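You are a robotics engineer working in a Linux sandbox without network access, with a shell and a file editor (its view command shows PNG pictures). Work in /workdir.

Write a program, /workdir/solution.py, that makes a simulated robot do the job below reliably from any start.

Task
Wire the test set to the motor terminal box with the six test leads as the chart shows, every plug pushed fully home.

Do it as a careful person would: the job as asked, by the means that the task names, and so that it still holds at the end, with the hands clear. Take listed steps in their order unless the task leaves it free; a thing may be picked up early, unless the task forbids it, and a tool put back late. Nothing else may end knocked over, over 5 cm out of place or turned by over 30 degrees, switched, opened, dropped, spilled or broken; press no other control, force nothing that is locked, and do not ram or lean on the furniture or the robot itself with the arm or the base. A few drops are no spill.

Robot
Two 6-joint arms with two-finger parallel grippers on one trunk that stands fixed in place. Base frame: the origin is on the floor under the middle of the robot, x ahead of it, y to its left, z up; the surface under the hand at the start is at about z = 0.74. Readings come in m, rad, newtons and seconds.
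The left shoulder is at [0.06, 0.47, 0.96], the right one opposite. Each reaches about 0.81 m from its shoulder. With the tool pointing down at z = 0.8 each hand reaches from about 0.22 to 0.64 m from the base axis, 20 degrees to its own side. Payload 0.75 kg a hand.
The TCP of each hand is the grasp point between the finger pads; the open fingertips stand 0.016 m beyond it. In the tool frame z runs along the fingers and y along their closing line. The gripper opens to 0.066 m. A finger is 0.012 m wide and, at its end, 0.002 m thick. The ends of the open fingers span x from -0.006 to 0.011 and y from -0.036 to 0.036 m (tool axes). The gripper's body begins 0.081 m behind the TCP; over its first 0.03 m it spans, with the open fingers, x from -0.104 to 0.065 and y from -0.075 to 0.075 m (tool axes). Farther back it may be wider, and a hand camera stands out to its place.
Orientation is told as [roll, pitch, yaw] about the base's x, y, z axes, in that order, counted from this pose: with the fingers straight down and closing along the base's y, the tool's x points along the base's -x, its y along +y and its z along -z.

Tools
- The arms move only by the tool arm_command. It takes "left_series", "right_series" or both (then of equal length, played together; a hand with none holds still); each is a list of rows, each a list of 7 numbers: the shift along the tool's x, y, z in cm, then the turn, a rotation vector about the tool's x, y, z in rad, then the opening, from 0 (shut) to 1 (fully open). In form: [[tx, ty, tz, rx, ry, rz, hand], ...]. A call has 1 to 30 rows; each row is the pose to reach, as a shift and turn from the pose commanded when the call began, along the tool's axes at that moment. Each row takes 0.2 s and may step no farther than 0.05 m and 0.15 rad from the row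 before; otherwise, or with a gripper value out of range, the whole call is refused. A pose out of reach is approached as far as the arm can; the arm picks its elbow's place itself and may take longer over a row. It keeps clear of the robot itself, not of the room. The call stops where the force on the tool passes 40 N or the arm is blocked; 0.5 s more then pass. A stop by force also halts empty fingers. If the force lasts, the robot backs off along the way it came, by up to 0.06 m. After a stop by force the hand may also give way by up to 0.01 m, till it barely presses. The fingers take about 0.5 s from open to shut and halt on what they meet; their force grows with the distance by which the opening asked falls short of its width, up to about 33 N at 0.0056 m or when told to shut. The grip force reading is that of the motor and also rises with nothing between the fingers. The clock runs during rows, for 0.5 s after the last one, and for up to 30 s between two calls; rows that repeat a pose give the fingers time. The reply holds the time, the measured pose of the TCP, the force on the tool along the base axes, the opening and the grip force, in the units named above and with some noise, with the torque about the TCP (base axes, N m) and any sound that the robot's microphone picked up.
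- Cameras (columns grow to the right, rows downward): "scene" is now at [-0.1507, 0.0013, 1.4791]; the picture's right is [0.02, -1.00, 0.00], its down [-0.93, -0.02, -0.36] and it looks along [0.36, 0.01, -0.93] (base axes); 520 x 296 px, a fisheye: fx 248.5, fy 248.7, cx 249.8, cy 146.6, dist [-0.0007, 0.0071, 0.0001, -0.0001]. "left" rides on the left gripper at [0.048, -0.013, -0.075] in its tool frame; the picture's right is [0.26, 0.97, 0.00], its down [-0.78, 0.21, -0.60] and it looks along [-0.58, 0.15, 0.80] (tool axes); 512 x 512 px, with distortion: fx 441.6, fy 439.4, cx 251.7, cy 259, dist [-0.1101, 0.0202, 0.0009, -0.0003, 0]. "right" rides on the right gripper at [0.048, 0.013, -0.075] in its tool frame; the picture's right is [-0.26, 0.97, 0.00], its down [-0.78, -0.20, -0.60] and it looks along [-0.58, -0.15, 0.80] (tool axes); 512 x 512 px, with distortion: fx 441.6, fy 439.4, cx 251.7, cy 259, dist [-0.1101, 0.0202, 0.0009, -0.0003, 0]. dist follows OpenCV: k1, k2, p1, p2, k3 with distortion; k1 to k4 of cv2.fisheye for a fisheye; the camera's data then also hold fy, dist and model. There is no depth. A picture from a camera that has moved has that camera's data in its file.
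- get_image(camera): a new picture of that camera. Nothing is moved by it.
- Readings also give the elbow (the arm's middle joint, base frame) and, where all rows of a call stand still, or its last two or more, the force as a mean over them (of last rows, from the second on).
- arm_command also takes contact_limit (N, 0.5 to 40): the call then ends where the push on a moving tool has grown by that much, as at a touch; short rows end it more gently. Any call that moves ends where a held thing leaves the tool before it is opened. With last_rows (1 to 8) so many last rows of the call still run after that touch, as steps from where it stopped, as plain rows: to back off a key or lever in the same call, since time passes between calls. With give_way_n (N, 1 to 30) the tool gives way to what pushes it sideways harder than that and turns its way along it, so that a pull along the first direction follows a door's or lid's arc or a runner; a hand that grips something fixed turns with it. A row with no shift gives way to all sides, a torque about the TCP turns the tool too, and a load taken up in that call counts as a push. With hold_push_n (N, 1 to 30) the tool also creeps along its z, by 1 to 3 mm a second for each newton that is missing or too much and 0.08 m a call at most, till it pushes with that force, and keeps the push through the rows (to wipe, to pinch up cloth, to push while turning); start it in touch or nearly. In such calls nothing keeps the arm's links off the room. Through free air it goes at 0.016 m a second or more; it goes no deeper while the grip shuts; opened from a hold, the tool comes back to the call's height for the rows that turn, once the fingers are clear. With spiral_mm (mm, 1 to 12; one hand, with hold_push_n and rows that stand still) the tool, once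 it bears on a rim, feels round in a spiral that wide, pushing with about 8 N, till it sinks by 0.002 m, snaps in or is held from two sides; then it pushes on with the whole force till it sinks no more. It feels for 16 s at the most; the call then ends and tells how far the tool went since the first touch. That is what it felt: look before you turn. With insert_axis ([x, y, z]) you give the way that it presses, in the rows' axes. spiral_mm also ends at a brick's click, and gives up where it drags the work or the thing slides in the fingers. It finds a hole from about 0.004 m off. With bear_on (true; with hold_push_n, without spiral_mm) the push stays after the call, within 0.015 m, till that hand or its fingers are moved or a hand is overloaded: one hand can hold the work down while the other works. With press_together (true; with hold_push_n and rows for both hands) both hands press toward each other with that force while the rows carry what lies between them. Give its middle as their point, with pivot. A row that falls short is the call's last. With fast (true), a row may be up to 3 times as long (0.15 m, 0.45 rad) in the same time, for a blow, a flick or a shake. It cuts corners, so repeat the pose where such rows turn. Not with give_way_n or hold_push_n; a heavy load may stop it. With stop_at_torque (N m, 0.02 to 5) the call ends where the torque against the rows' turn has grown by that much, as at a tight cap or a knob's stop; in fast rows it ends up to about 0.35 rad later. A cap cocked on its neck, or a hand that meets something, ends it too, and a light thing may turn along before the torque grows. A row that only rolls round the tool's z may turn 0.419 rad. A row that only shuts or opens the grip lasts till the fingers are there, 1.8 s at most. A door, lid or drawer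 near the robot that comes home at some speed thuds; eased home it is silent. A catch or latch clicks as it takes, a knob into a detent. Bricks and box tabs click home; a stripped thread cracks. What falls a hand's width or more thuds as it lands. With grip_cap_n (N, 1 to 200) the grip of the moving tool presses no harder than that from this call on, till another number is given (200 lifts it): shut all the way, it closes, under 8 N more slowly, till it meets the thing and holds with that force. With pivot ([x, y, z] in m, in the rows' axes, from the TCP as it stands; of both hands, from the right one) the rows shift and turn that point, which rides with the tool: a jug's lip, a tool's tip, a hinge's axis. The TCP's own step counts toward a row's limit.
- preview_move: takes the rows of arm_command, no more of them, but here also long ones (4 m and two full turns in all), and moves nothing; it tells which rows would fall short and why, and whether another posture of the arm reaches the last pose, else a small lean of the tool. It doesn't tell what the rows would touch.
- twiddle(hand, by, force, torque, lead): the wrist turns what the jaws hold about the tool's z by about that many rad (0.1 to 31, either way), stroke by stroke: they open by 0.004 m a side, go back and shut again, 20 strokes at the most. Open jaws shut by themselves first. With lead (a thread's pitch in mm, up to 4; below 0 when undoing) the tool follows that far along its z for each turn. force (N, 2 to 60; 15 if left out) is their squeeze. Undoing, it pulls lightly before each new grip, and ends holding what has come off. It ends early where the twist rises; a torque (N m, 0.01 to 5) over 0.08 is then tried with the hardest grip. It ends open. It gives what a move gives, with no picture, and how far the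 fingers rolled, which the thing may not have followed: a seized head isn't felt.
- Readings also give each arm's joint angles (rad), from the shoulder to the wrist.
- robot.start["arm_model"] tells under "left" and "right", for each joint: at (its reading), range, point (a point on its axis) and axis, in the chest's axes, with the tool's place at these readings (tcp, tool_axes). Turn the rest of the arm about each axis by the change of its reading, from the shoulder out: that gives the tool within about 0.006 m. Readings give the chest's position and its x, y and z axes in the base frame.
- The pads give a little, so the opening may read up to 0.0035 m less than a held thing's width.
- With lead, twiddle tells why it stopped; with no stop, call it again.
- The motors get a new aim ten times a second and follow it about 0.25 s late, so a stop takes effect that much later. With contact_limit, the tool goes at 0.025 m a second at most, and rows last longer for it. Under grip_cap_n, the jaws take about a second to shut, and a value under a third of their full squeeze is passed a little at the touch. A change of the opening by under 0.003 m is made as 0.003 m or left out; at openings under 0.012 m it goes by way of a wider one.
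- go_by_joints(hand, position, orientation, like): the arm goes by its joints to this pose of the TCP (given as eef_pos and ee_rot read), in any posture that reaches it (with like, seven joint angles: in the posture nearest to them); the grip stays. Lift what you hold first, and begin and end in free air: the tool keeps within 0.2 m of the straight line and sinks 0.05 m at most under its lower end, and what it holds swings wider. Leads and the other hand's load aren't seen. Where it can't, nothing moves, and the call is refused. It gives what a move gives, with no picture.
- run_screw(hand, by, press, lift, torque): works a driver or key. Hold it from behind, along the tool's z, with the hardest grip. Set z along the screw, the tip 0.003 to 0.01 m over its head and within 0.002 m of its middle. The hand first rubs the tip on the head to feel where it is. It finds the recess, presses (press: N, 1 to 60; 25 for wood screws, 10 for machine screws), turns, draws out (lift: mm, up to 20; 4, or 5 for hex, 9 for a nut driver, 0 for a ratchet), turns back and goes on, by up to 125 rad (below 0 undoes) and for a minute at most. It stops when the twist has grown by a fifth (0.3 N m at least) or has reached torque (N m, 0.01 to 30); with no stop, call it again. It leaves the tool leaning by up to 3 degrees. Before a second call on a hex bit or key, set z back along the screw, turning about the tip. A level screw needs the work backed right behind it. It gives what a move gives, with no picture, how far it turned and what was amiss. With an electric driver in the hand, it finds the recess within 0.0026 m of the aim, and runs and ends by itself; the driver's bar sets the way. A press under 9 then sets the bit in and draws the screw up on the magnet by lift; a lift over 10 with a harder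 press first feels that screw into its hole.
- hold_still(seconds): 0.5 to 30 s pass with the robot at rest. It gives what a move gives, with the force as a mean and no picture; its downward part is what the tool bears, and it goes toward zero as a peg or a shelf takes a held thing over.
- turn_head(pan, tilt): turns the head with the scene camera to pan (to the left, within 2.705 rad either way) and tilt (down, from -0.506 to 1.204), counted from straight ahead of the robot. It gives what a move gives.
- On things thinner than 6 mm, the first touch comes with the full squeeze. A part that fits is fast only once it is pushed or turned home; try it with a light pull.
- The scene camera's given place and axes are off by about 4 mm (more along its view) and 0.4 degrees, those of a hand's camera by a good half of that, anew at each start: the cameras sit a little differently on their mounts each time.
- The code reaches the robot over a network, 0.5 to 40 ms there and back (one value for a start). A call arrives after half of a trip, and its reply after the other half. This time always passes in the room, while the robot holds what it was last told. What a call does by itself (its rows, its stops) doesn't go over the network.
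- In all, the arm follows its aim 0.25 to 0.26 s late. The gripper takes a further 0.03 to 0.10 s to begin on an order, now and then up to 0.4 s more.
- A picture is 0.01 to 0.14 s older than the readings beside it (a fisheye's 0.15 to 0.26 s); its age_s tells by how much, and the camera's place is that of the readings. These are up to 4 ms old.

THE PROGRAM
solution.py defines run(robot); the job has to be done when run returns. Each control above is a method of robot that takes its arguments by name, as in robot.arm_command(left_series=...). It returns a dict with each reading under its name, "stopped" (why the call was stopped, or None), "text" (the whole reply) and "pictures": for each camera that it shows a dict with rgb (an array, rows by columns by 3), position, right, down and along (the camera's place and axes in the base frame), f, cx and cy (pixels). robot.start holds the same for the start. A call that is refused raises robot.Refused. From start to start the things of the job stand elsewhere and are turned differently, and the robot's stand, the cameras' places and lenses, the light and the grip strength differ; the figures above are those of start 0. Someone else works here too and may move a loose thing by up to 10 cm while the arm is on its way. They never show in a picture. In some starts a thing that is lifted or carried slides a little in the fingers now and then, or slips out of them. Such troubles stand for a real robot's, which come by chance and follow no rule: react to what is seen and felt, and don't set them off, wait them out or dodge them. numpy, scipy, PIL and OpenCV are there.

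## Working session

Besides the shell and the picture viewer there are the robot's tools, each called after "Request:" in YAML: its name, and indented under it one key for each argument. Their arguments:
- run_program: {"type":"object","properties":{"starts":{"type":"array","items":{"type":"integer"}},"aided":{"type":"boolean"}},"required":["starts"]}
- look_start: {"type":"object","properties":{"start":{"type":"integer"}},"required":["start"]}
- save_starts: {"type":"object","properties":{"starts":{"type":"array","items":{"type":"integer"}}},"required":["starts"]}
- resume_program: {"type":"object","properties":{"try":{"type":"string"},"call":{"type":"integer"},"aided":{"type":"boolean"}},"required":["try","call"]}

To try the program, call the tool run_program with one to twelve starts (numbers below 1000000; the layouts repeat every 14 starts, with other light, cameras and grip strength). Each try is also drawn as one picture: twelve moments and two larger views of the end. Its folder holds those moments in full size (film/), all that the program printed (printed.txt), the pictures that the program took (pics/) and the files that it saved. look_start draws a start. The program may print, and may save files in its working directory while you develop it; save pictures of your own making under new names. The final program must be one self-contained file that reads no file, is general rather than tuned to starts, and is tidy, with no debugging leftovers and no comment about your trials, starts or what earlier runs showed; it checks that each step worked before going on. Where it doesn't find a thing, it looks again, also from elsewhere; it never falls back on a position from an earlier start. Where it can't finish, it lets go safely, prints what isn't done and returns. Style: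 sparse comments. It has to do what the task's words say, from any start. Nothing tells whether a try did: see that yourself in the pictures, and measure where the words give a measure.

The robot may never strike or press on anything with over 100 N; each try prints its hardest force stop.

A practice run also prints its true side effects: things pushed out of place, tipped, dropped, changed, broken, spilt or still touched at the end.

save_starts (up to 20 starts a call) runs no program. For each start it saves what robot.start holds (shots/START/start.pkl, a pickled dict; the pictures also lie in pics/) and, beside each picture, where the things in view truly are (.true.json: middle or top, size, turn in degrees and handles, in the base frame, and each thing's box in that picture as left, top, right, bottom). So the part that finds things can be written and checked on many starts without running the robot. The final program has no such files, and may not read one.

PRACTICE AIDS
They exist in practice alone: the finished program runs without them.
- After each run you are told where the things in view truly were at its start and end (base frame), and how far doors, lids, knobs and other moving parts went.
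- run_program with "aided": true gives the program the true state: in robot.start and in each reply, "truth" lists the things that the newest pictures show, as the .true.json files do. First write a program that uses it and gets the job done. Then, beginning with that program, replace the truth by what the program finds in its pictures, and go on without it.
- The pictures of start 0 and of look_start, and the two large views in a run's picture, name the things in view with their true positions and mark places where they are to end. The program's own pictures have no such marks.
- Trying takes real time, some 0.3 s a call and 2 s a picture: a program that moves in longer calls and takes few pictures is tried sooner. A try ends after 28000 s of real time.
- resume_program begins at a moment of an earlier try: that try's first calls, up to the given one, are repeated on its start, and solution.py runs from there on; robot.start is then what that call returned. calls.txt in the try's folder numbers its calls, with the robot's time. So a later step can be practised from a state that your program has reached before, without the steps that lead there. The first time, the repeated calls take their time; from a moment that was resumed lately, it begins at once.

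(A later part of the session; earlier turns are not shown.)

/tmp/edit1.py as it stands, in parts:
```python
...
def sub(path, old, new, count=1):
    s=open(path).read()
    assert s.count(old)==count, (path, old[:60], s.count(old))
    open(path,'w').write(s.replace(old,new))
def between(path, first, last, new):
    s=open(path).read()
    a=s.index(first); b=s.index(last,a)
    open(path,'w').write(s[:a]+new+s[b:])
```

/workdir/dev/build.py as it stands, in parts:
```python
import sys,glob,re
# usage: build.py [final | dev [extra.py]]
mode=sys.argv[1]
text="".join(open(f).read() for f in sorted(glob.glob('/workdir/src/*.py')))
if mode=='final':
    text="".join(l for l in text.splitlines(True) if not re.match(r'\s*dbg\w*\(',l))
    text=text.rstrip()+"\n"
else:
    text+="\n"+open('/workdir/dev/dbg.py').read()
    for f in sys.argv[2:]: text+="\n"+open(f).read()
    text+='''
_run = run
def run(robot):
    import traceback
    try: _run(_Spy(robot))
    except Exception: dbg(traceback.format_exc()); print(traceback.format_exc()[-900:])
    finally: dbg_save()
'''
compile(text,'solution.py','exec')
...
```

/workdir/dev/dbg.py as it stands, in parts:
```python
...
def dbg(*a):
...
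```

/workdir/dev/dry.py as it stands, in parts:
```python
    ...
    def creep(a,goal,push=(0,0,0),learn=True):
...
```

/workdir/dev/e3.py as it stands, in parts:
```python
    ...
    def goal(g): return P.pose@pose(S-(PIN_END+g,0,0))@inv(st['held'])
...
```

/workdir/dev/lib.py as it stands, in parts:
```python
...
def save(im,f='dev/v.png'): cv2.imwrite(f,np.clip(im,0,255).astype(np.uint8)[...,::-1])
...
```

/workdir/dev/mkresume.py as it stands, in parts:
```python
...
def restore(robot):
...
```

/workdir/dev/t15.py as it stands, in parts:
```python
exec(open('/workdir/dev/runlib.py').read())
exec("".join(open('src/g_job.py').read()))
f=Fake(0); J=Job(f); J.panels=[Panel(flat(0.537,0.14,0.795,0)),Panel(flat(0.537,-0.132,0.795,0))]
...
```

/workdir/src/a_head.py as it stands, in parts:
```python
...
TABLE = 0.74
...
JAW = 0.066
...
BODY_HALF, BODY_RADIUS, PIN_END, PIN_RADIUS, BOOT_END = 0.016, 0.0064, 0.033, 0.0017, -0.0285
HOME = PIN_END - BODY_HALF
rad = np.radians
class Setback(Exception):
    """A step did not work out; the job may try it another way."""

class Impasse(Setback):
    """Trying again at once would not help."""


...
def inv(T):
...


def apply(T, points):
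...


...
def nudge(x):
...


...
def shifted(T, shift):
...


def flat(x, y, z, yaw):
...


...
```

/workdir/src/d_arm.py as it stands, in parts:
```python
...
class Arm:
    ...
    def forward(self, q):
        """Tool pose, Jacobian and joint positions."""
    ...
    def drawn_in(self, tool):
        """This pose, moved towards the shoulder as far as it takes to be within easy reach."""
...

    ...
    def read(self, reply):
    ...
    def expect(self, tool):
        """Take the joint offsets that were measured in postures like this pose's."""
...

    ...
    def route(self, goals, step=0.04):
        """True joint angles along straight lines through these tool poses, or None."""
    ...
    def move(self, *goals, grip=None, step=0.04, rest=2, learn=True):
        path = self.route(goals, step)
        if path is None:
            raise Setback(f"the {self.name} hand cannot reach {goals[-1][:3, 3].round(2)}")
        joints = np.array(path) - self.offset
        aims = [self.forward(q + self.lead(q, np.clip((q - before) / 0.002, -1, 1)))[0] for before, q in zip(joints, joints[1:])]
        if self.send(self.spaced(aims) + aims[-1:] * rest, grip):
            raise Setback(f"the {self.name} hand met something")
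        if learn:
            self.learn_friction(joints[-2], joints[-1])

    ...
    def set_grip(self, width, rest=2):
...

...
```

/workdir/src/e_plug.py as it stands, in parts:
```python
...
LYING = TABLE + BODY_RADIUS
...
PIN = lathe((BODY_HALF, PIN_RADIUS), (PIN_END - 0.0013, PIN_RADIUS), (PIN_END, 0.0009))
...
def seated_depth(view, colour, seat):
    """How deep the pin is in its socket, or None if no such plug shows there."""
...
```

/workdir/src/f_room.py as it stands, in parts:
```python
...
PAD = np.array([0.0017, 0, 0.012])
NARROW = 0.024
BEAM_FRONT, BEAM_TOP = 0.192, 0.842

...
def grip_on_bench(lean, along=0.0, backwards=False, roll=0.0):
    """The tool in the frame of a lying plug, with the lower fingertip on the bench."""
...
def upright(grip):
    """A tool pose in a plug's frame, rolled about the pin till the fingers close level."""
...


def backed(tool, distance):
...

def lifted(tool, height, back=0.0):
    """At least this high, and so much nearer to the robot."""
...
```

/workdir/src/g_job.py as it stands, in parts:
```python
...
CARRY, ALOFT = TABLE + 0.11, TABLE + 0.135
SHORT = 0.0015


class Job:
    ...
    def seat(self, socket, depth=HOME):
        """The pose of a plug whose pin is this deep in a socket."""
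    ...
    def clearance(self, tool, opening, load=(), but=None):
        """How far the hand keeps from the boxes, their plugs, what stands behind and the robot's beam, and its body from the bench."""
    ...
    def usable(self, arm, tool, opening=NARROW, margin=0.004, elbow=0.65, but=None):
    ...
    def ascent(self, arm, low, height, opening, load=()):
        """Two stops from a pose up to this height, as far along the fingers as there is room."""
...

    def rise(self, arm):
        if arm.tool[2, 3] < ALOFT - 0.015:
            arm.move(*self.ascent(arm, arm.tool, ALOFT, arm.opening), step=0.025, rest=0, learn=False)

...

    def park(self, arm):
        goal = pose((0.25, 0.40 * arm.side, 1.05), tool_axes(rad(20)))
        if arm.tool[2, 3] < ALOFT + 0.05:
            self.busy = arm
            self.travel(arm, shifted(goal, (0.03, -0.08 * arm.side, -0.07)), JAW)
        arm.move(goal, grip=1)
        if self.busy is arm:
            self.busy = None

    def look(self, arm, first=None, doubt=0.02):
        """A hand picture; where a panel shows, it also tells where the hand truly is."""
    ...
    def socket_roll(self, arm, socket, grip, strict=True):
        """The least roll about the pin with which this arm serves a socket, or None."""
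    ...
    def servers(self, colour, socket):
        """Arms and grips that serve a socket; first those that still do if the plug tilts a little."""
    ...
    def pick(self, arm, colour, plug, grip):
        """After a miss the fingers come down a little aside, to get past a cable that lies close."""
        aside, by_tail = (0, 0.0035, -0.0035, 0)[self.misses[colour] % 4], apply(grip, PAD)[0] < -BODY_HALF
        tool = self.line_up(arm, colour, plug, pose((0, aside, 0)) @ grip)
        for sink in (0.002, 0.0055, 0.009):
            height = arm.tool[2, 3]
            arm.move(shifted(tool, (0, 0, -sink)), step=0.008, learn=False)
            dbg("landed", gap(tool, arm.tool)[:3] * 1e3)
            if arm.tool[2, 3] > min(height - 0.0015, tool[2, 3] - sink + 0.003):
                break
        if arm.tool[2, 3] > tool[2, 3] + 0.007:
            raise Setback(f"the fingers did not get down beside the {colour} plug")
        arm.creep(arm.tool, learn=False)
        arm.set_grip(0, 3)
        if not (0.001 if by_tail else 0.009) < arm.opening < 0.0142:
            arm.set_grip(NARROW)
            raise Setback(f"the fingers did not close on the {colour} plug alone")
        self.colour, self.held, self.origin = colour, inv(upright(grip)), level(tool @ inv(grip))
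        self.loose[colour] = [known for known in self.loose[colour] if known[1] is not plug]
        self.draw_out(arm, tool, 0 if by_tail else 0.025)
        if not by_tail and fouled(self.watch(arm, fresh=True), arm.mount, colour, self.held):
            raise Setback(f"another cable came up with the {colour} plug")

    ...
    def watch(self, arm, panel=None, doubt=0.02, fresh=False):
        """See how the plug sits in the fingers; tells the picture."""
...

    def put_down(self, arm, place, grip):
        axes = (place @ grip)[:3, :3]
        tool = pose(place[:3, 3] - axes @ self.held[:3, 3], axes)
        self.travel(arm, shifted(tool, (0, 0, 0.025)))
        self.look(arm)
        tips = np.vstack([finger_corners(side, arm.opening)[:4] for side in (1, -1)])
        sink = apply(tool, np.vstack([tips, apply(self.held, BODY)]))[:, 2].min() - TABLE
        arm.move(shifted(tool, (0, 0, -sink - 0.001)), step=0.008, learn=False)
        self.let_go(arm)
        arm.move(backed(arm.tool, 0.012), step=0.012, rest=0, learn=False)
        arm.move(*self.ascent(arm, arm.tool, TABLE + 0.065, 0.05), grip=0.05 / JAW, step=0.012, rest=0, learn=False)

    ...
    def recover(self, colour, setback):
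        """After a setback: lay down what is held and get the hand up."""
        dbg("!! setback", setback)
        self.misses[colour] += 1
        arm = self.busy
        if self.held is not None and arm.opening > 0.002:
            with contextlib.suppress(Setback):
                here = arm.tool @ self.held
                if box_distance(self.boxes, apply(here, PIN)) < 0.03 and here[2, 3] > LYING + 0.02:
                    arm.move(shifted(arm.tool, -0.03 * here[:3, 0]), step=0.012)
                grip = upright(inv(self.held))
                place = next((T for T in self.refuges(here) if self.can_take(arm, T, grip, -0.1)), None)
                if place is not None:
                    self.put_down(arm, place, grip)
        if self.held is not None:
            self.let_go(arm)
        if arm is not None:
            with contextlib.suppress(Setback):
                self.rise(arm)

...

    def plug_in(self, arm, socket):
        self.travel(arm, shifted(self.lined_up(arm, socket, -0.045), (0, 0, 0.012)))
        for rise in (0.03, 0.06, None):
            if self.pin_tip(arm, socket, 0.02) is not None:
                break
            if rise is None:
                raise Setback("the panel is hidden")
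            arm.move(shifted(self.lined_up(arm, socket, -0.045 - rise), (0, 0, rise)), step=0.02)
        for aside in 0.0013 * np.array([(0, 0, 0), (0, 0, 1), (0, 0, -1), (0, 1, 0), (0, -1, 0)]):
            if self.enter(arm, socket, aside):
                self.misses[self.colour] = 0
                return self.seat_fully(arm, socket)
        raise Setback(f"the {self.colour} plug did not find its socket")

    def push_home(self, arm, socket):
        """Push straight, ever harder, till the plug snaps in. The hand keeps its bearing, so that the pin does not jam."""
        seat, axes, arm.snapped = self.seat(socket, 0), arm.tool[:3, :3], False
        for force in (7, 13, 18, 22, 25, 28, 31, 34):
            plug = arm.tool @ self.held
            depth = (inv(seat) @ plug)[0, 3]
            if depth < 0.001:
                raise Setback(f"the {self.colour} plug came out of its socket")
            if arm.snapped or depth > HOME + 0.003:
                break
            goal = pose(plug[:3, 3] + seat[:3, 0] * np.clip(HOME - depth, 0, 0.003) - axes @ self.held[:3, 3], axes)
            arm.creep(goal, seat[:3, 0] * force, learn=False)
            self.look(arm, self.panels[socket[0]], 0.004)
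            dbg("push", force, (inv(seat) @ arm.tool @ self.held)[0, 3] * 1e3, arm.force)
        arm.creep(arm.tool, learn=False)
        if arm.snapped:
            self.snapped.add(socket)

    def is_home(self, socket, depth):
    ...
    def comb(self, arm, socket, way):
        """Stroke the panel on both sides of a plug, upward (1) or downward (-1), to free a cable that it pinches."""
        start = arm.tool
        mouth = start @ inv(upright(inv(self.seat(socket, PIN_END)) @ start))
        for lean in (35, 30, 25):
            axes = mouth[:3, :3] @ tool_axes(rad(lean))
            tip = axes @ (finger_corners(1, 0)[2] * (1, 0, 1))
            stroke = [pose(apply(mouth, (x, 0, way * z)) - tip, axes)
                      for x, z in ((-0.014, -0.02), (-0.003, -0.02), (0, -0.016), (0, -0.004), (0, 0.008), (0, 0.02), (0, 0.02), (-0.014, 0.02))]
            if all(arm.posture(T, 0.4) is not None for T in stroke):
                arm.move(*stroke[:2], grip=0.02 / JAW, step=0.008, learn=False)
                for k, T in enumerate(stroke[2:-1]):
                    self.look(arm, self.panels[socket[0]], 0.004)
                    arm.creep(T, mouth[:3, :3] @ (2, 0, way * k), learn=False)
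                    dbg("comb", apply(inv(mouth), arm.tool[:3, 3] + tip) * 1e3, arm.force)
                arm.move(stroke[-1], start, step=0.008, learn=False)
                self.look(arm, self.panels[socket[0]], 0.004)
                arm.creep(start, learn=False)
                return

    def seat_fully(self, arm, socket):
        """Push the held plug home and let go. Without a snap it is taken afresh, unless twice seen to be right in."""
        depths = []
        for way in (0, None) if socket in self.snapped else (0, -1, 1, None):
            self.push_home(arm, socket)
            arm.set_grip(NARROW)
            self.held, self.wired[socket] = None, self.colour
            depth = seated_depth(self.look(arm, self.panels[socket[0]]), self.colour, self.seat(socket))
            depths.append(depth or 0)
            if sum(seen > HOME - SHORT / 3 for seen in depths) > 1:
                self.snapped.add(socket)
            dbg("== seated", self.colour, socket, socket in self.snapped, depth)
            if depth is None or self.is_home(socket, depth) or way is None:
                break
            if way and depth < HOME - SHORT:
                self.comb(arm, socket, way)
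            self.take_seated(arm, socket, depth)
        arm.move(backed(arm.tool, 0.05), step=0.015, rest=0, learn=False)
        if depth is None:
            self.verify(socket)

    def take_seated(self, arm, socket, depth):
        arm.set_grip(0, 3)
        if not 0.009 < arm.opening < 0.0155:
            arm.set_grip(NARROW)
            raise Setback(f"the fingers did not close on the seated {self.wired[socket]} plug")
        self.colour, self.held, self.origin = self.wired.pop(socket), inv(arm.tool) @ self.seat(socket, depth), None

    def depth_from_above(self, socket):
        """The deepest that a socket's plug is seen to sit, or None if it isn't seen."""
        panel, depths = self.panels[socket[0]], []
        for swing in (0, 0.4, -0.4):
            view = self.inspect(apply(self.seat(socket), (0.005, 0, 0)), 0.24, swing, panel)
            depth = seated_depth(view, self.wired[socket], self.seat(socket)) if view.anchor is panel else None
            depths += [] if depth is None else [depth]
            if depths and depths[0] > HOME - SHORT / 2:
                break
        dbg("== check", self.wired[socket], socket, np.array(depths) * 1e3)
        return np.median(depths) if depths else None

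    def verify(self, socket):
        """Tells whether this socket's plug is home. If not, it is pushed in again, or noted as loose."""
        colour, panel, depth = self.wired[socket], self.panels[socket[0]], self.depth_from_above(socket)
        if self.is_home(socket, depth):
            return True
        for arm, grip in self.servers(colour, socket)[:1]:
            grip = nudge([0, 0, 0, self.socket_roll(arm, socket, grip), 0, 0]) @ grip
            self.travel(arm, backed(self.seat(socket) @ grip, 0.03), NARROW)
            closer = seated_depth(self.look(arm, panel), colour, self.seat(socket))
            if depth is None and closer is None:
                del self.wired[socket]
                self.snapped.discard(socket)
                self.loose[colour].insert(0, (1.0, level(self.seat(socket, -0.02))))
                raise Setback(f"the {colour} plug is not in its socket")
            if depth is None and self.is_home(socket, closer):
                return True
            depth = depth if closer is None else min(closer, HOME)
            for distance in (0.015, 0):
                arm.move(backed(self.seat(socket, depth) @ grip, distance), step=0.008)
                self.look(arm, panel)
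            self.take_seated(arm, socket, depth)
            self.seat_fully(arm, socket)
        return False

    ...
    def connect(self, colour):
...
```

```bash
cd /workdir; cat > dev/t41.py <<'E'
import glob,re,sys,numpy as np
rows=[]
for d in sorted(glob.glob('runs/01[58]_start*')):
    L=open(d+'/log.txt').read().split('\n')
    for i,l in enumerate(L):
        if ' landed ' in l and not any(' landed ' in x for x in L[i+1:i+4]):
            mv=[x for x in L[i+1:i+40] if '  mv ' in x][:4]
            ops=[float(re.search(r' op (\S+)',x).group(1)) for x in mv]
            f=[float(x.split()[2]) for x in L[i+1:i+40] if ' fouled ' in x][:1]
            nxt=next((x for x in L[i+1:] if '==' in x or '!!' in x),'')
            rows.append((ops[1],ops[2],d[5:],l.split()[0],f,nxt[:70]))
o=np.array([r[0] for r in rows]); print(len(o),np.histogram(o*1e3,[0,3,6,9,11,11.5,11.8,12,12.3,12.6,13,13.5,14.2,20,30]))
for r in sorted(rows):
    if r[0]>0.01225 or 0.006<r[0]<0.0113 or (r[4] and r[4][0]>0.09): print(*r)
E
python dev/t41.py
```

```text
559 (array([  6,   1,   0,   2,   0, 188, 115, 176,  29,  16,  10,  15,   1,
         0]), array([ 0. ,  3. ,  6. ,  9. , 11. , 11.5, 11.8, 12. , 12.3, 12.6, 13. ,
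       13.5, 14.2, 20. , 30. ]))
0.01 0.01 018_start56 [794] [0.0] [809] == direct blue right [ 0.4275 -0.0657] -83 (1, 3)
0.0106 0.0106 015_start37 [759] [] [774] == direct blue left [0.37  0.172] 92 (0, 2)
0.0123 0.012 015_start34 [116] [] [145] == seated black (1, 4) True 0.01768
0.0123 0.0122 018_start46 [471] [0.0] [488] == lay white left [0.3394 0.2892] 74 to [0.45   0.1584] 0 1.319
0.0123 0.0123 015_start30 [608] [] [620] == direct green left [ 0.3317 -0.0105] 43 (0, 3)
0.0123 0.0123 015_start30 [630] [] [667] == seated green (0, 3) True 0.01782
0.0123 0.0123 015_start30 [765] [] [777] == direct blue right [ 0.3371 -0.0063] -44 (1, 3)
0.0123 0.0123 015_start34 [783] [] [795] == direct blue right [ 0.3345 -0.0162] -38 (1, 3)
0.0123 0.0123 015_start36 [675] [] [687] == direct green left [0.3393 0.0357] 53 (0, 3)
0.0123 0.0123 015_start37 [195] [] [207] == direct black right [ 0.402 -0.128] -28 (0, 5)
0.0123 0.0123 018_start49 [786] [0.0] [819] == seated green (0, 3) True 0.01789
0.0123 0.0123 018_start51 [840] [0.0] [871] == seated green (0, 3) True 0.01746
0.0123 0.0123 018_start56 [707] [0.0] [722] == lay blue left [0.5124 0.3589] -36 to [0.33   0.1569] -40 1.36
0.0123 0.0123 018_start56 [749] [0.0] [782] == seated blue (0, 2) True 0.01759
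0.0124 0.0 015_start41 [203] [] [206] !! setback the left hand met something
0.0124 0.012 018_start44 [363] [0.0] [398] == seated yellow (0, 1) True 0.01832
0.0124 0.012 018_start54 [727] [0.0] [740] == direct green left [ 0.3265 -0.0069] 43 (0, 3)
0.0124 0.0124 015_start32 [662] [] [691] == seated white (1, 5) True 0.01888
0.0124 0.0124 015_start41 [659] [] [673] == direct white right [ 0.3512 -0.0504] -38 (1, 5)
0.0124 0.0124 018_start44 [54] [0.0] [69] == lay white left [0.4688 0.1998] -28 to [0.39   0.1998] -20 0.13
0.0124 0.0124 018_start44 [631] [0.0] [660] == seated blue (1, 3) True 0.01704
0.0124 0.0124 018_start44 [784] [0.0] [797] == direct green left [ 0.3367 -0.0123] 37 (0, 3)
0.0124 0.0124 018_start44 [805] [0.04274] [834] == seated green (0, 3) True 0.01728
0.0125 0.0125 015_start35 [387] [] [401] == direct yellow right [ 0.3804 -0.2868] -31 (1, 0)
0.0125 0.0125 015_start38 [385] [] [424] == seated yellow (0, 1) False 0.01395
0.0125 0.0125 015_start38 [639] [] [670] == seated green (0, 3) True 0.01725
0.0125 0.0125 015_start38 [785] [] [797] == direct blue right [ 0.3248 -0.0235] -77 (1, 3)
0.0125 0.0125 015_start39 [572] [] [601] == seated white (1, 5) True 0.01992
0.0125 0.0125 015_start40 [206] [] [218] == direct red right [ 0.334  -0.0212] -67 (1, 1)
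0.0125 0.0125 015_start43 [714] [] [728] == direct green right [ 0.4389 -0.3564] -29 (1, 2)
0.0125 0.0125 018_start45 [450] [0.0] [481] == seated yellow (0, 1) True 0.01683
0.0126 0.0124 015_start32 [576] [] [590] == direct white left [0.3472 0.4448] 136 (0, 4)
0.0126 0.0126 015_start34 [397] [] [413] == lay white left [0.4575 0.1833] 24 to [ 0.35 -0.02] -40 0.2523
0.0126 0.0126 015_start34 [803] [] [834] == seated blue (1, 3) True 0.01764
0.0126 0.0126 015_start39 [344] [] [375] == seated yellow (0, 1) True 0.01796
0.0126 0.0126 015_start41 [807] [] [844] == seated blue (1, 3) True 0.01911
0.0126 0.0126 018_start48 [398] [0.0] [415] == lay white left [0.3953 0.1841] 32 to [ 0.33  -0.005] -40 0.34
0.0126 0.0126 018_start51 [491] [0.0] [506] == lay yellow right [0.4277 0.0129] 67 to [0.35 0.08] 40 0.5105
0.0126 0.0126 018_start53 [372] [0.0] [407] == seated yellow (0, 1) True 0.01663
0.0126 0.0129 015_start34 [421] [] [426] !! setback the left hand met something
0.0127 0.0127 018_start45 [333] [0.0] [370] == seated white (1, 5) True 0.01755
0.0127 0.0127 018_start45 [384] [0.0] [399] == direct yellow right [ 0.3948 -0.2563] -30 (1, 0)
0.0127 0.0127 018_start56 [193] [0.0] [208] == lay white left [0.4764 0.2054] -37 to [0.41   0.1904] 0 0.137
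0.0128 0.0128 015_start41 [218] [] [227] !! setback the left hand met something
0.0128 0.0128 018_start47 [210] [0.0] [243] == direct black right [ 0.258 -0.118] 175 (0, 5)
0.0129 0.0129 018_start49 [591] [0.008547] [604] == direct blue right [ 0.3294 -0.0321] -38 (1, 3)
0.0129 0.0129 018_start53 [613] [0.0] [646] == seated white (1, 5) True 0.01647
0.013 0.0118 018_start51 [638] [0.0] [659] == lay white left [0.3305 0.0229] -51 to [ 0.35   -0.0838] -20 0
0.013 0.0126 015_start41 [386] [] [391] !! setback the left hand met something
0.0132 0.0132 018_start47 [514] [0.0] [543] == seated yellow (0, 1) True 0.01712
0.0134 0.0134 015_start32 [206] [] [237] == seated yellow (0, 1) True 0.01701
0.0134 0.0134 015_start41 [267] [] [296] == seated yellow (1, 0) True 0.01683
0.0134 0.0134 015_start41 [679] [] [710] == seated white (1, 5) True 0.01957
0.0134 0.0134 015_start42 [759] [] [792] == seated blue (1, 3) True 0.01716
0.0134 0.0134 018_start47 [624] [0.05983] [657] == seated white (1, 5) True 0.02001
0.0134 0.0134 018_start51 [512] [0.0] [527] == direct yellow left [0.3552 0.0594] 97 (0, 1)
0.0134 0.014 018_start51 [907] [0.02564] [912] !! setback the right hand met something
0.0135 0.0135 015_start37 [371] [] [375] !! setback the yellow plug is no longer seen in the fingers
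0.0135 0.0135 018_start46 [494] [0.0] [513] == direct white left [0.415  0.4214] 39 (0, 4)
0.0135 0.0135 018_start51 [1142] [0.01709] [1181] == seated blue (1, 3) False 0.01293
0.0135 0.0135 018_start56 [818] [0.04274] [857] == seated blue (1, 3) False 0.01536
0.0136 0.0136 015_start41 [308] [] [337] == seated yellow (0, 1) True 0.01686
0.0136 0.0136 018_start47 [450] [0.0] [465] == direct yellow right [ 0.4595 -0.2697] -37 (1, 0)
0.0137 0.0137 018_start48 [125] [0.0] [154] == seated black (1, 4) True 0.0175
0.0137 0.0137 018_start53 [706] [0.0] [723] == direct green right [ 0.4127 -0.4675] -57 (1, 2)
0.0138 0.0138 018_start46 [587] [0.0] [616] == seated white (1, 5) True 0.01714
0.0139 0.0139 015_start37 [411] [] [442] == seated yellow (0, 1) True 0.01724
0.0139 0.0139 015_start37 [780] [] [809] == seated blue (0, 2) True 0.01646
0.0139 0.0139 015_start39 [664] [] [678] == direct green right [ 0.4057 -0.4756] -67 (1, 2)
0.014 0.014 015_start37 [391] [] [403] == direct yellow left [0.432 0.02 ] 31 (0, 1)
0.014 0.014 015_start41 [239] [] [259] == direct yellow right [ 0.4047 -0.1301] -15 (1, 0)
0.014 0.014 018_start53 [770] [0.01709] [799] == seated green (0, 3) True 0.01746
0.0142 0.0242 015_start37 [741] [] [744] !! setback the fingers did not close on the blue plug alone
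```

```bash
cd /workdir; cp -r src /tmp/src_018; cat /tmp/edit1.py; cat > /tmp/e.py <<'E'
exec(open('/tmp/edit1.py').read())
sub('src/a_head.py','''class Impasse(Setback):''','''class Snag(Setback):
    """The hand was held back, or has caught a cable."""


class Impasse(Setback):''')
sub('src/d_arm.py','raise Setback(f"the {self.name} hand met something")','raise Snag(f"the {self.name} hand met something")')
G='src/g_job.py'
between(G,'    def rise(self, arm):','    def park(self, arm):','''    def go(self, arm, *stops, **options):
        """Move; a hand that is held back gives way, so that a cable that it has caught goes slack."""
        try:
            arm.move(*stops, **options)
        except Snag:
            eased = (shifted(arm.tool, arm.force * distance / (np.linalg.norm(arm.force) + 1)) for distance in (0.05, 0.03, 0.015))
            for T in itertools.islice((T for T in eased if T[2, 3] > TABLE + 0.03 and self.usable(arm, T, arm.opening, elbow=0.4)), 1):
                arm.move(T, step=0.015, learn=False)
            raise

    def rise(self, arm):
        if arm.tool[2, 3] < ALOFT - 0.015:
            self.go(arm, *self.ascent(arm, arm.tool, ALOFT, arm.opening), step=0.025, rest=0, learn=False)

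    def travel(self, arm, goal, opening=None, low=False):
        """Go up, across over the cables and down to a pose; or else straight and low."""
        if self.busy not in (None, arm):
            self.park(self.busy)
        self.busy = arm
        if opening and opening > arm.opening + 0.01:
            self.rise(arm)
        arm.expect(goal)
        floor, load, step = (ALOFT, (), 0.04) if self.held is None else (TABLE if low else CARRY, [apply(self.held, PIN[-16::4])], 0.025)
        start, width = arm.tool, opening or arm.opening
        least = min(0.01, *(self.clearance(T, width, load) - 0.003 for T in (start, goal)))
        up, down = (self.ascent(arm, T, floor, width, load) for T in (start, goal))
        for more, back in ((0, 0), (0, 0.03), (0.03, 0.05), (0.06, 0), (0.06, 0.08), (0.12, 0.03), (0.12, 0.12)):
            stops = [*up, *(arm.drawn_in(lifted(way[1], floor + more, back)) for way in (up, down)), *down[::-1], goal]
            stops = [T for T, last in zip(stops, [start] + stops) if not np.allclose(T, last)] or [goal]
            path = arm.route(stops, 0.02)
            if path and min(self.clearance(arm.forward(q)[0], width, load) for q in path) >= least:
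                return self.go(arm, *stops, grip=opening and min(1.0, opening / JAW), step=step)
        raise Setback(f"no clear way to {goal[:3, 3].round(2)}")

''')
sub(G,'raise Setback(f"another cable came up','raise Snag(f"another cable came up')
sub(G,'''    def put_down(self, arm, place, grip):''','''    def put_down(self, arm, place, grip, low=False):''')
sub(G,'''        self.travel(arm, shifted(tool, (0, 0, 0.025)))''','''        self.travel(arm, shifted(tool, (0, 0, 0.025)), low=low)''')
sub(G,'''                if place is not None:
                    self.put_down(arm, place, grip)''','''                if place is not None:
                    self.put_down(arm, place, grip, isinstance(setback, Snag))''')
sub(G,'''            if arm.snapped or depth > HOME + 0.003:''','''            if arm.snapped or depth > HOME + 0.004 or arm.opening < 0.002:''')
between(G,'    def seat_fully(self, arm, socket):','    def depth_from_above(self, socket):','''    def seat_fully(self, arm, socket):
        """Push the held plug home and let go. Without a snap it is taken afresh, unless twice seen to be right in."""
        depths = []
        for way in (0, None) if socket in self.snapped else (0, -1, 1, None):
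            self.push_home(arm, socket)
            arm.set_grip(NARROW)
            self.held, self.wired[socket] = None, self.colour
            depth = seated_depth(self.look(arm, self.panels[socket[0]]), self.colour, self.seat(socket))
            depths.append(depth or 0)
            if sum(seen > HOME - SHORT / 3 for seen in depths) > 1:
                self.snapped.add(socket)
            dbg("== seated", self.colour, socket, socket in self.snapped, depth)
            if depth is None or self.is_home(socket, depth) or way is None:
                break
            grip = next((grip for server, grip in self.seated_grips(socket) if server is arm), None)
            if grip is None:
                break
            if way and depth < HOME - SHORT:
                self.comb(arm, socket, way)
            self.take_seated(arm, socket, grip, depth)
        arm.move(backed(arm.tool, 0.05), step=0.015, rest=0, learn=False)
        if depth is None:
            self.verify(socket)

    def seated_grips(self, socket):
        return [(arm, nudge([0, 0, 0, self.socket_roll(arm, socket, grip), 0, 0]) @ grip) for arm, grip in self.servers(self.wired[socket], socket)]

    def take_seated(self, arm, socket, grip, depth):
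        """Take a plug in its socket close behind its body, so that it cannot slide in the fingers when pushed."""
        tool = self.seat(socket, min(depth, HOME)) @ shifted(grip, (SHOULDER - apply(grip, PAD)[0], 0, 0))
        for distance in (0.012, 0, 0):
            arm.move(backed(tool, distance), grip=NARROW / JAW, step=0.008)
            self.look(arm, self.panels[socket[0]])
        arm.set_grip(0, 3)
        if not 0.002 < arm.opening < 0.0155:
            arm.set_grip(NARROW)
            raise Setback(f"the fingers did not close on the seated {self.wired[socket]} plug")
        self.colour, self.held, self.origin = self.wired.pop(socket), inv(arm.tool) @ self.seat(socket, depth), None

''')
sub(G,'''        for arm, grip in self.servers(colour, socket)[:1]:
            grip = nudge([0, 0, 0, self.socket_roll(arm, socket, grip), 0, 0]) @ grip
''','''        for arm, grip in self.seated_grips(socket)[:1]:
''')
sub(G,'''            depth = depth if closer is None else min(closer, HOME)
            for distance in (0.015, 0):
                arm.move(backed(self.seat(socket, depth) @ grip, distance), step=0.008)
                self.look(arm, panel)
            self.take_seated(arm, socket, depth)
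''','''            self.take_seated(arm, socket, grip, depth if closer is None else closer)
''')
sub(G,'SHORT = 0.0015\n','SHORT = 0.0015\nSHOULDER = -BODY_HALF - 0.008\n')
E
python /tmp/e.py; cat dev/mkresume.py | cut -c1-260; ls shots | tr '\n' ' '
```

```text
import re
def sub(path, old, new, count=1):
    s=open(path).read()
    assert s.count(old)==count, (path, old[:60], s.count(old))
    open(path,'w').write(s.replace(old,new))
def between(path, first, last, new):
    s=open(path).read()
    a=s.index(first); b=s.index(last,a)
    open(path,'w').write(s[:a]+new+s[b:])
# usage: mkresume.py RUN CALL body.py  -> /tmp/extra.py
exec(open('/workdir/dev/relearn.py').read())
import sys,base64,zlib
name,n=sys.argv[1],int(sys.argv[2]); R=Run(name); log=open(R.dir+'/log.txt').read()
st=pickle.load(open(f"shots/{name.split('start')[1]}/start.pkl",'rb'))
st={k:v for k,v in st.items() if k!='truth'}
st['pictures']={k:{**{a:(np.asarray(b).tolist() if a!='model' else b) for a,b in p.items() if a in('position','right','down','along','f','fy','cx','cy','dist','model')},'rgb':[[[0,0,0]]]} for k,p in st['pictures'].items()}
L=lambda a:np.asarray(a).tolist()
S=dict(start=json.loads(json.dumps(st,default=L)),panels=[dict(pose=L(p.pose),print=L(p.print.round(1)),marks=L(p.marks),darker=L(p.darker)) for p in panels_of(R)],arms={})
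for a in SIDE:
    mv=[e for e in R.ev if e['kind']=='move' and e['arm']==a and e['n']<=n][-1]; vs=[e for e in R.ev if e['kind']=='view' and e['arm']==a and e['n']<=n]
    S['arms'][a]=dict(aim=L(mv['aim']),mount=L(vs[-1]['mount']),offset=L(vs[-1]['offset']),offsets=[(L(e['q']),L(e['offset'])) for e in vs[8::6]])
S['chart']=eval(re.findall(r'== chart (\{.*\})',log)[-1].replace('np.int64',''))
S['wired']=[];S['snapped']=[]
for k,c,s,sn in re.findall(r'\[(\d+)\] == seated (\w+) (\(.*?\)) (\w+)',log):
    if int(k)<=n: S['wired'].append((eval(s),c)); S['snapped']+=[eval(s)]*(sn=='True')
blob=base64.b64encode(zlib.compress(repr(S).encode())).decode()
open('/tmp/extra.py','w').write(f'''
import base64, zlib, types
def restore(robot):
    S = eval(zlib.decompress(base64.b64decode("{blob}")).decode())
    robot.start = S["start"]; job = Job(robot); now = robot.hold_still(seconds=0.5)
    for arm in job.arms:
        a = S["arms"][arm.name]; arm.read(now); arm.grip = min(1.0, arm.opening / JAW) if arm.opening > 0.016 else 0
        arm.aim, arm.mount, arm.offset = (np.array(a[k]) for k in ("aim", "mount", "offset")); arm.offsets = [tuple(map(np.array, o)) for o in a["offsets"]]
    for p in S["panels"]:
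        P = Panel(np.array(p["pose"])); P.print = np.array(p["print"], np.float32); P.marks = np.array(p["marks"]); P.darker = np.array(p["darker"]); job.panels.append(P)
    job.chart, job.wired, job.snapped = S["chart"], dict(S["wired"]), set(S["snapped"])
    job.find_boxes = job.learn_panels = job.read_chart = lambda: None
    return job
'''+open(sys.argv[3]).read())
print(len(blob),S['wired'])
0 1 10 11 12 13 2 3 32 4 5 6 7 8 9 
```

Request:
save_starts:
  starts: [51]

```text
shots/51: start.pkl, pics/000_scene.true.json, pics/000_right.true.json, pics/000_left.true.json
```

```bash
cd /workdir; cat > /tmp/e.py <<'E'
exec(open('/tmp/edit1.py').read())
G='src/g_job.py'
sub(G,'''                arm.move(stroke[-1], start, step=0.008, learn=False)
                self.look(arm, self.panels[socket[0]], 0.004)
                arm.creep(start, learn=False)
                return
''','''                return arm.move(stroke[-1], step=0.008, learn=False)
''')
sub(G,'''        start = arm.tool
        mouth = start @ inv(upright(inv(self.seat(socket, PIN_END)) @ start))
''','''        mouth = arm.tool @ inv(upright(inv(self.seat(socket, PIN_END)) @ arm.tool))
''')
E
python /tmp/e.py
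cat > /tmp/body.py <<'E'
def run(robot):
    job = restore(robot); arm = job.busy = job.arms[0]; socket = (0, 1)
    depth = seated_depth(job.look(arm, job.panels[0]), "yellow", job.seat(socket)); dbg("== depth", depth)
    grip = next(g for a, g in job.seated_grips(socket) if a is arm)
    job.take_seated(arm, socket, grip, depth); job.seat_fully(arm, socket)
    job.park(arm)
    job.verify((1, 4))
    job.park(job.busy)
E
python dev/mkresume.py 018_start51 588 /tmp/body.py; python dev/build.py dev /tmp/extra.py; sed -n '586,590p' runs/018_start51/calls.txt | cut -c1-150
```

```text
981040 [((0, 0), 'red'), ((1, 1), 'red'), ((0, 5), 'black'), ((1, 4), 'black'), ((1, 4), 'black'), ((1, 4), 'black'), ((1, 4), 'black'), ((1, 0), 'yellow'), ((0, 1), 'yellow'), ((0, 1), 'yellow')]
1934 lines
586 741.6 s arm_command
587 742.8 s arm_command
588 742.8 s get_image
589 744.9 s arm_command
590 744.9 s get_image
```

Request:
resume_program:
  try: "018_start51"
  call: 588

```text
start 51: the program ran to its end; ended at 752 s after 10 calls; force stops 1, the hardest at 40 N; side effects: none; picture: runs/020_start51/film.png
truly, at the start (base frame, m): blue test lead middle [0.296, 0.216, 0.743]; blue plug middle [0.401, 0.298, 0.746], turned -73.0 degrees; blue plug middle [0.445, 0.234, 0.747], turned -67.0 degrees; white test lead middle [0.347, 0.195, 0.744]; white plug middle [0.48, 0.162, 0.746], turned -120.0 degrees; white plug middle [0.448, 0.102, 0.746], turned -117.0 degrees; red test lead middle [0.387, 0.039, 0.743]; red plug middle [0.473, -0.073, 0.746], turned -129.0 degrees; black test lead middle [0.279, -0.092, 0.744]; black plug middle [0.411, -0.13, 0.746], turned -120.0 degrees; black plug middle [0.376, -0.189, 0.746], turned -120.0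 degrees; yellow test lead middle [0.327, -0.153, 0.743]; yellow plug middle [0.464, -0.189, 0.746], turned -118.0 degrees; yellow plug middle [0.431, -0.249, 0.746], turned -118.0 degrees; green test lead middle [0.364, -0.313, 0.743]; green plug middle [0.497, -0.28, 0.746], turned -90.0 degrees
truly, at the end (base frame, m): blue test lead middle [0.285, 0.234, 0.743]; white test lead middle [0.289, 0.177, 0.744]; red test lead middle [0.431, -0.014, 0.766]; red plug middle [0.527, 0.13, 0.795], turned -90.0 degrees; red plug middle [0.526, -0.178, 0.795], turned -90.0 degrees; black test lead middle [0.422, -0.149, 0.776]; yellow test lead middle [0.432, -0.037, 0.776]; yellow plug middle [0.523, 0.092, 0.795], turned 91.0 degrees; green test lead middle [0.34, -0.32, 0.743]; green plug middle [0.442, -0.315, 0.746], turned -108.0 degrees; green plug middle [0.496, -0.348, 0.746], turned -90.0 degrees; hook-up chart middle [0.804, 0.14, 0.923], turned -90.0 degrees
Traceback (most recent call last):
  File "solution.py", line 1932, in run
    try: _run(_Spy(robot))
         ~~~~^^^^^^^^^^^^^
  File "solution.py", line 1924, in run
    job.take_seated(arm, socket, grip, depth); job.seat_fully(arm, socket)
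    ~~~~~~~~~~~~~~~^^^^^^^^^^^^^^^^^^^^^^^^^^
  File "solution.py", line 1780, in take_seated
    raise Setback(f"the fingers did not close on the seated {self.wired[socket]} plug")
<run_path>.Setback: the fingers did not close on the seated yellow plug
```

```bash
cd /workdir; grep -v "held\|track" runs/020_start51/log.txt | cut -c1-190 | head -24; ls runs/020_start51/pics | tail -12 | tr '\n' ' '
```

```text
[2] seat [  -4.9   -0.1   -0.1 -154.5   -1.6    3.3] [1. 0. 1.] [1.  0.  0.5]
[2] == depth 0.01209
[3]   mv left [476.4  96.2 812.6] q [0.86, 0.69, 1.46, -0.55, 0.7, 1.25] lag [ 1.7 -8.  23.1] F [ 6.6 -7.4 -3.5] op 0.024  stops so far: 2, the hardest at 40 N
[5]   mv left [485.8  97.6 806. ] q [0.85, 0.72, 1.44, -0.58, 0.68, 1.27] lag [ 5.1 -5.3 11. ] F [-5.3  6.1  2.5] op 0.024  stops so far: 2, the hardest at 40 N
[7]   mv left [483.5  93.8 806.5] q [0.86, 0.72, 1.44, -0.57, 0.68, 1.27] lag [ 1.8 -9.  15.3] F [-3.7  4.6  0.3] op 0.024  stops so far: 2, the hardest at 40 N
[9]   mv left [483.9  93.8 806.6] q [0.86, 0.72, 1.43, -0.57, 0.68, 1.27] lag [ 1.6 -9.  15. ] F [-2.4  3.7  0.1] op 0.0013  stops so far: 2, the hardest at 40 N
[10]   mv left [483.4  92.9 806.4] q [0.86, 0.72, 1.43, -0.57, 0.68, 1.27] lag [ 2.1 -8.1 15.2] F [-0.56  0.39  0.02] op 0.0243  stops so far: 2, the hardest at 40 N
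[10] Traceback (most recent call last):
  File "solution.py", line 1932, in run
    try: _run(_Spy(robot))
         ~~~~^^^^^^^^^^^^^
  File "solution.py", line 1924, in run
    job.take_seated(arm, socket, grip, depth); job.seat_fully(arm, socket)
    ~~~~~~~~~~~~~~~^^^^^^^^^^^^^^^^^^^^^^^^^^
  File "solution.py", line 1780, in take_seated
    raise Setback(f"the fingers did not close on the seated {self.wired[socket]} plug")
<run_path>.Setback: the fingers did not close on the seated yellow plug

[10] == time 983 {'hold_still': 1, 'get_image': 2, 'arm_command': 8}
639_left.json 639_left.png 641_left.json 641_left.png 643_left.json 643_left.png 645_left.json 645_left.png 647_left.json 647_left.png 
```

```bash
cd /workdir; python - <<'E'
from PIL import Image
im=Image.new('RGB',(1536,512))
for k,n in enumerate((641,645,647)): im.paste(Image.open(f'runs/020_start51/pics/{n}_left.png'),(512*k,0))
im.resize((1200,400)).save('dev/v.png')
E
```

```text
(no output)
```

View /workdir/dev/v.png

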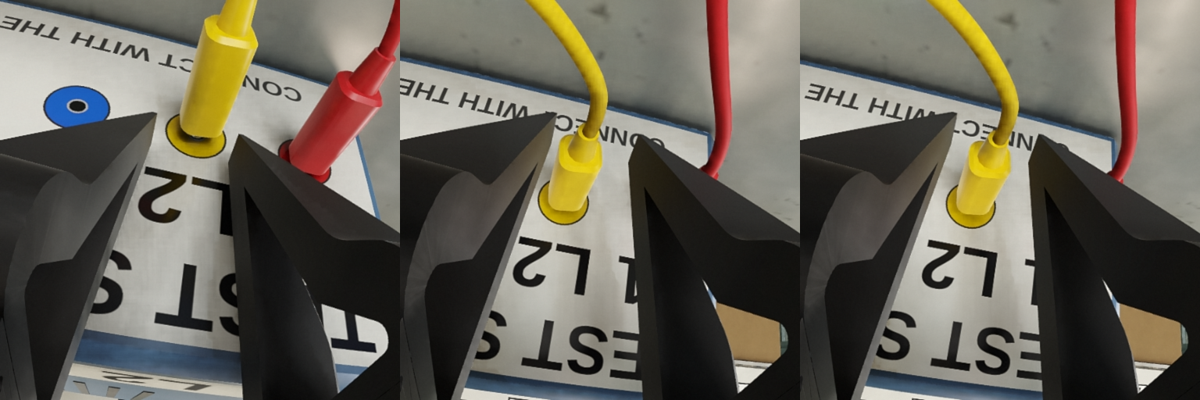

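```bash
cd /workdir; cat > /tmp/e.py <<'E'
exec(open('/tmp/edit1.py').read())
G='src/g_job.py'
sub(G,'''        for distance in (0.012, 0, 0):
            arm.move(backed(tool, distance), grip=NARROW / JAW, step=0.008)
            self.look(arm, self.panels[socket[0]])
        arm.set_grip(0, 3)
        if not 0.002 < arm.opening < 0.0155:
''','''        for distance in (0.012, 0):
            arm.move(backed(tool, distance), grip=NARROW / JAW, step=0.008)
            self.look(arm, self.panels[socket[0]])
        arm.creep(tool)
        arm.set_grip(0, 3)
        if not SHUT < arm.opening < 0.0155:
''')
sub(G,'or arm.opening < 0.002:','or arm.opening < SHUT:')
sub(G,'if not (0.001 if by_tail else 0.009) < arm.opening','if not (SHUT if by_tail else 0.009) < arm.opening')
sub(G,'if self.held is not None and arm.opening > 0.002:','if self.held is not None and arm.opening > SHUT:')
sub('src/f_room.py','NARROW = 0.024\n','NARROW, SHUT = 0.024, 0.0005\n')
E
python /tmp/e.py; python dev/build.py dev /tmp/extra.py; cat runs/01[58]*/log.txt | grep -o " op 0\(\.00[0-4][0-9]*\)\? " | sort | uniq -c
```

```text
1935 lines
     14  op 0 
      2  op 0.0016 
      5  op 0.0018 
      1  op 0.0022 
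      1  op 0.0024 
      1  op 0.0029 
      1  op 0.0038 
      1  op 0.0044 
      1  op 0.0048 
```

Request:
resume_program:
  try: "018_start51"
  call: 588

```text
start 51: the program ran to its end; ended at 825 s after 89 calls; force stops 0; side effects: none; picture: runs/021_start51/film.png
truly, at the start (base frame, m): blue test lead middle [0.296, 0.216, 0.743]; blue plug middle [0.401, 0.298, 0.746], turned -73.0 degrees; blue plug middle [0.445, 0.234, 0.747], turned -67.0 degrees; white test lead middle [0.347, 0.195, 0.744]; white plug middle [0.48, 0.162, 0.746], turned -120.0 degrees; white plug middle [0.448, 0.102, 0.746], turned -117.0 degrees; red test lead middle [0.387, 0.039, 0.743]; red plug middle [0.473, -0.073, 0.746], turned -129.0 degrees; black test lead middle [0.279, -0.092, 0.744]; black plug middle [0.411, -0.13, 0.746], turned -120.0 degrees; black plug middle [0.376, -0.189, 0.746], turned -120.0 degrees; yellow test lead middle [0.327, -0.153, 0.743]; yellow plug middle [0.464, -0.189, 0.746], turned -118.0 degrees; yellow plug middle [0.431, -0.249, 0.746], turned -118.0 degrees; green test lead middle [0.364, -0.313, 0.743]; green plug middle [0.497, -0.28, 0.746], turned -90.0 degrees
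truly, at the end (base frame, m): blue test lead middle [0.285, 0.234, 0.743]; white test lead middle [0.289, 0.177, 0.744]; red test lead middle [0.431, -0.014, 0.766]; red plug middle [0.527, 0.13, 0.795], turned -90.0 degrees; red plug middle [0.526, -0.178, 0.795], turned -90.0 degrees; black test lead middle [0.422, -0.15, 0.777]; black plug middle [0.527, -0.292, 0.795], turned -90.0 degrees; yellow test lead middle [0.434, -0.036, 0.776]; yellow plug middle [0.527, 0.092, 0.795], turned 90.0 degrees; green test lead middle [0.34, -0.32, 0.743]; green plug middle [0.442, -0.315, 0.746], turned -108.0 degrees; green plug middle [0.496, -0.348, 0.746], turned -90.0 degrees
```

```bash
cd /workdir; grep -v "held\|track\|creep\|seat \[" runs/021_start51/log.txt | sed 's/stops so far.*//; s/ q \[[^]]*\]//; s/ lag \[[^]]*\]//; s/  */ /g' | cut -c1-130 | grep "push\|==\|snap\|!!\|comb\|op 0.00" | head -60
```

```text
[2] == depth 0.01209
[8] mv left [483.4 93.9 806.9] F [ 4.2 -4.6 -0.6] op 0.0012 
[9] mv left [484.2 94.3 806.1] F [-14.2 7.1 3.2] op 0.0012 
[10] push 7 12.91 [-14.2 7.1 3.2]
[11] mv left [484.8 94.3 806.3] F [-18. 4.6 3.6] op 0.0013 
[12] push 13 13.03 [-18. 4.6 3.6]
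[13] mv left [484.9 94.2 806.4] F [-23.7 5.7 4. ] op 0.0013 
[14] push 18 13.3 [-23.7 5.7 4. ]
[15] mv left [485. 94.6 806.1] F [-28.4 7.7 4. ] op 0.0012 
[16] push 22 13.82 [-28.4 7.7 4. ]
[17] mv left [485.4 93.8 805.9] F [-28.3 4.5 3.5] op 0.0012 
[18] push 25 13.91 [-28.3 4.5 3.5]
[19] mv left [489.2 94. 807.5] F [-32.2 7.6 3.9] op 0.0012 heard: snap 
[20] push 28 18.04 [-32.2 7.6 3.9]
[21] mv left [487.9 92.7 806.5] F [ 0.6 -3.3 1.2] op 0.0012 
[23] == seated yellow (0, 1) True 0.01703
[33] == check black (1, 4) [15.8 15.6 15.9]
[41] mv right [ 488.9 -287.9 805.7] F [ 5. 2.1 -0.8] op 0.0011 heard: snap 
[42] mv right [ 489.8 -288.8 805.4] F [-13.9 -2.7 2.5] op 0.0011 
[43] push 7 16.69 [-13.9 -2.7 2.5]
[44] mv right [ 490.1 -288.3 805.8] F [-5.8 4. -2.7] op 0.0011 
[45] push 13 16.95 [-5.8 4. -2.7]
[46] mv right [ 490.3 -289.1 805.8] F [-10.4 3. -5. ] op 0.0011 
[47] push 18 17.41 [-10.4 3. -5. ]
[48] mv right [ 491.5 -288.8 806.9] F [-12.7 3.2 -1.3] op 0.0008 
[49] push 22 18.48 [-12.7 3.2 -1.3]
[50] mv right [ 491.3 -288.9 807.2] F [-25.1 -2.2 0.4] op 0.0008 
[51] push 25 18.56 [-25.1 -2.2 0.4]
[52] mv right [ 491.6 -288.6 807.7] F [-20.9 2.3 -2.8] op 0.0008 
[53] push 28 18.56 [-20.9 2.3 -2.8]
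[54] mv right [ 491.4 -288.6 807.8] F [-22.6 1.5 -1.7] op 0.0008 
[55] push 31 18.61 [-22.6 1.5 -1.7]
[56] mv right [ 491.5 -288.6 807.8] F [-26.2 0.5 -1.7] op 0.0008 
[57] push 34 18.67 [-26.2 0.5 -1.7]
[58] mv right [ 490.6 -286.9 807.3] F [-2.9 0.3 0.3] op 0.0008 
[60] == seated black (1, 4) False 0.0176
[66] mv right [ 490.2 -289. 805.3] F [3.7 1.4 0.1] op 0.0013 
[67] mv right [ 491.3 -289.4 806.3] F [-4.2 0.1 -1.4] op 0.0013 
[68] push 7 18.8 [-4.2 0.1 -1.4]
[69] mv right [ 491. -288.6 806.9] F [-14.2 -1. -3.2] op 0.0013 
[70] push 13 19 [-14.2 -1. -3.2]
[71] mv right [ 491.5 -288.2 807.3] F [-12.3 2. -1.2] op 0.0013 
[72] push 18 19.14 [-12.3 2. -1.2]
[73] mv right [ 491.1 -288.5 807.3] F [-13.8 3.3 -5.5] op 0.0013 
[74] push 22 19.08 [-13.8 3.3 -5.5]
[75] mv right [ 491.3 -288.1 807.3] F [-18.6 0.6 -0.8] op 0.0012 
[76] push 25 19.19 [-18.6 0.6 -0.8]
[77] mv right [ 491.2 -288.1 807.4] F [-19.7 1.1 -4.2] op 0.0012 
[78] push 28 19.15 [-19.7 1.1 -4.2]
[79] mv right [ 491.5 -288.5 808.2] F [-29.1 -2.5 -1.2] op 0.0012 
[80] push 31 19.26 [-29.1 -2.5 -1.2]
[81] mv right [ 491.6 -288.1 808.4] F [-22.7 4.5 -6.5] op 0.0012 
[82] push 34 19.2 [-22.7 4.5 -6.5]
[83] mv right [ 489.6 -287.1 806.8] F [-0.6 1. -2.9] op 0.0012 
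[85] == seated black (1, 4) True 0.01769
[89] == time 155 {'hold_still': 1, 'get_image': 22, 'arm_command': 127}
```

```bash
cd /workdir; cat > /tmp/e.py <<'E'
exec(open('/tmp/edit1.py').read())
G='src/g_job.py'
sub(G,'seat, axes, arm.snapped = self.seat(socket, 0), arm.tool[:3, :3], False','seat, axes = self.seat(socket, 0), arm.tool[:3, :3]')
sub(G,'''    def plug_in(self, arm, socket):
''','''    def plug_in(self, arm, socket):
        arm.snapped = False
''')
sub(G,'''        for distance in (0.012, 0):
            arm.move(backed(tool, distance), grip''','''        arm.snapped = False
        for distance in (0.012, 0):
            arm.move(backed(tool, distance), grip''')
E
python /tmp/e.py
cat > /tmp/body.py <<'E'
def run(robot):
    job = restore(robot); arm = job.busy = job.arms[1]
    plug = flat(0.3698, 0.0911, LYING, rad(100))
    job.loose["blue"] = [(0.9, flat(0.37, 0.171, LYING, rad(83)))]
    job.colour, job.held, job.origin = "blue", inv(upright(grip_on_bench(rad(30)))), plug
    job.watch(arm, fresh=True)
    try:
        job.put_down(arm, flat(0.33, -0.02, LYING, rad(-20)), upright(inv(job.held)))
    except Setback as setback:
        job.recover("blue", setback)
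    job.connect("blue")
    job.park(job.busy)
E
python dev/mkresume.py 018_start51 911 /tmp/body.py; python dev/build.py dev /tmp/extra.py
```

```text
983972 [((0, 0), 'red'), ((1, 1), 'red'), ((0, 5), 'black'), ((1, 4), 'black'), ((1, 4), 'black'), ((1, 4), 'black'), ((1, 4), 'black'), ((1, 0), 'yellow'), ((0, 1), 'yellow'), ((0, 1), 'yellow'), ((0, 4), 'white'), ((1, 5), 'white'), ((1, 2), 'green'), ((0, 3), 'green')]
1941 lines
```

Request:
resume_program:
  try: "018_start51"
  call: 911

```text
start 51: the program ran to its end; ended at 1167 s after 2 calls; force stops 1, the hardest at 40 N; side effects: none; picture: runs/022_start51/film.png
truly, at the start (base frame, m): blue test lead middle [0.296, 0.216, 0.743]; blue plug middle [0.401, 0.298, 0.746], turned -73.0 degrees; blue plug middle [0.445, 0.234, 0.747], turned -67.0 degrees; white test lead middle [0.347, 0.195, 0.744]; white plug middle [0.48, 0.162, 0.746], turned -120.0 degrees; white plug middle [0.448, 0.102, 0.746], turned -117.0 degrees; red test lead middle [0.387, 0.039, 0.743]; red plug middle [0.473, -0.073, 0.746], turned -129.0 degrees; black test lead middle [0.279, -0.092, 0.744]; black plug middle [0.411, -0.13, 0.746], turned -120.0 degrees; black plug middle [0.376, -0.189, 0.746], turned -120.0 degrees; yellow test lead middle [0.327, -0.153, 0.743]; yellow plug middle [0.464, -0.189, 0.746], turned -118.0 degrees; yellow plug middle [0.431, -0.249, 0.746], turned -118.0 degrees; green test lead middle [0.364, -0.313, 0.743]; green plug middle [0.497, -0.28, 0.746], turned -90.0 degrees
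truly, at the end (base frame, m): blue test lead middle [0.368, 0.011, 0.75]; blue plug middle [0.378, 0.191, 0.746], turned -8.0 degrees; white test lead middle [0.427, -0.161, 0.776]; red test lead middle [0.431, -0.015, 0.763]; red plug middle [0.527, 0.13, 0.795], turned -90.0 degrees; black test lead middle [0.425, -0.15, 0.769]; yellow test lead middle [0.433, -0.034, 0.774]; yellow plug middle [0.523, 0.092, 0.795], turned 91.0 degrees; green test lead middle [0.378, -0.109, 0.76]
Traceback (most recent call last):
  File "solution.py", line 1939, in run
    try: _run(_Spy(robot))
         ~~~~^^^^^^^^^^^^^
  File "solution.py", line 1928, in run
    job.watch(arm, fresh=True)
    ~~~~~~~~~^^^^^^^^^^^^^^^^^
  File "solution.py", line 1605, in watch
    raise Setback(f"the {self.colour} plug is no longer seen in the fingers")
<run_path>.Setback: the blue plug is no longer seen in the fingers
```

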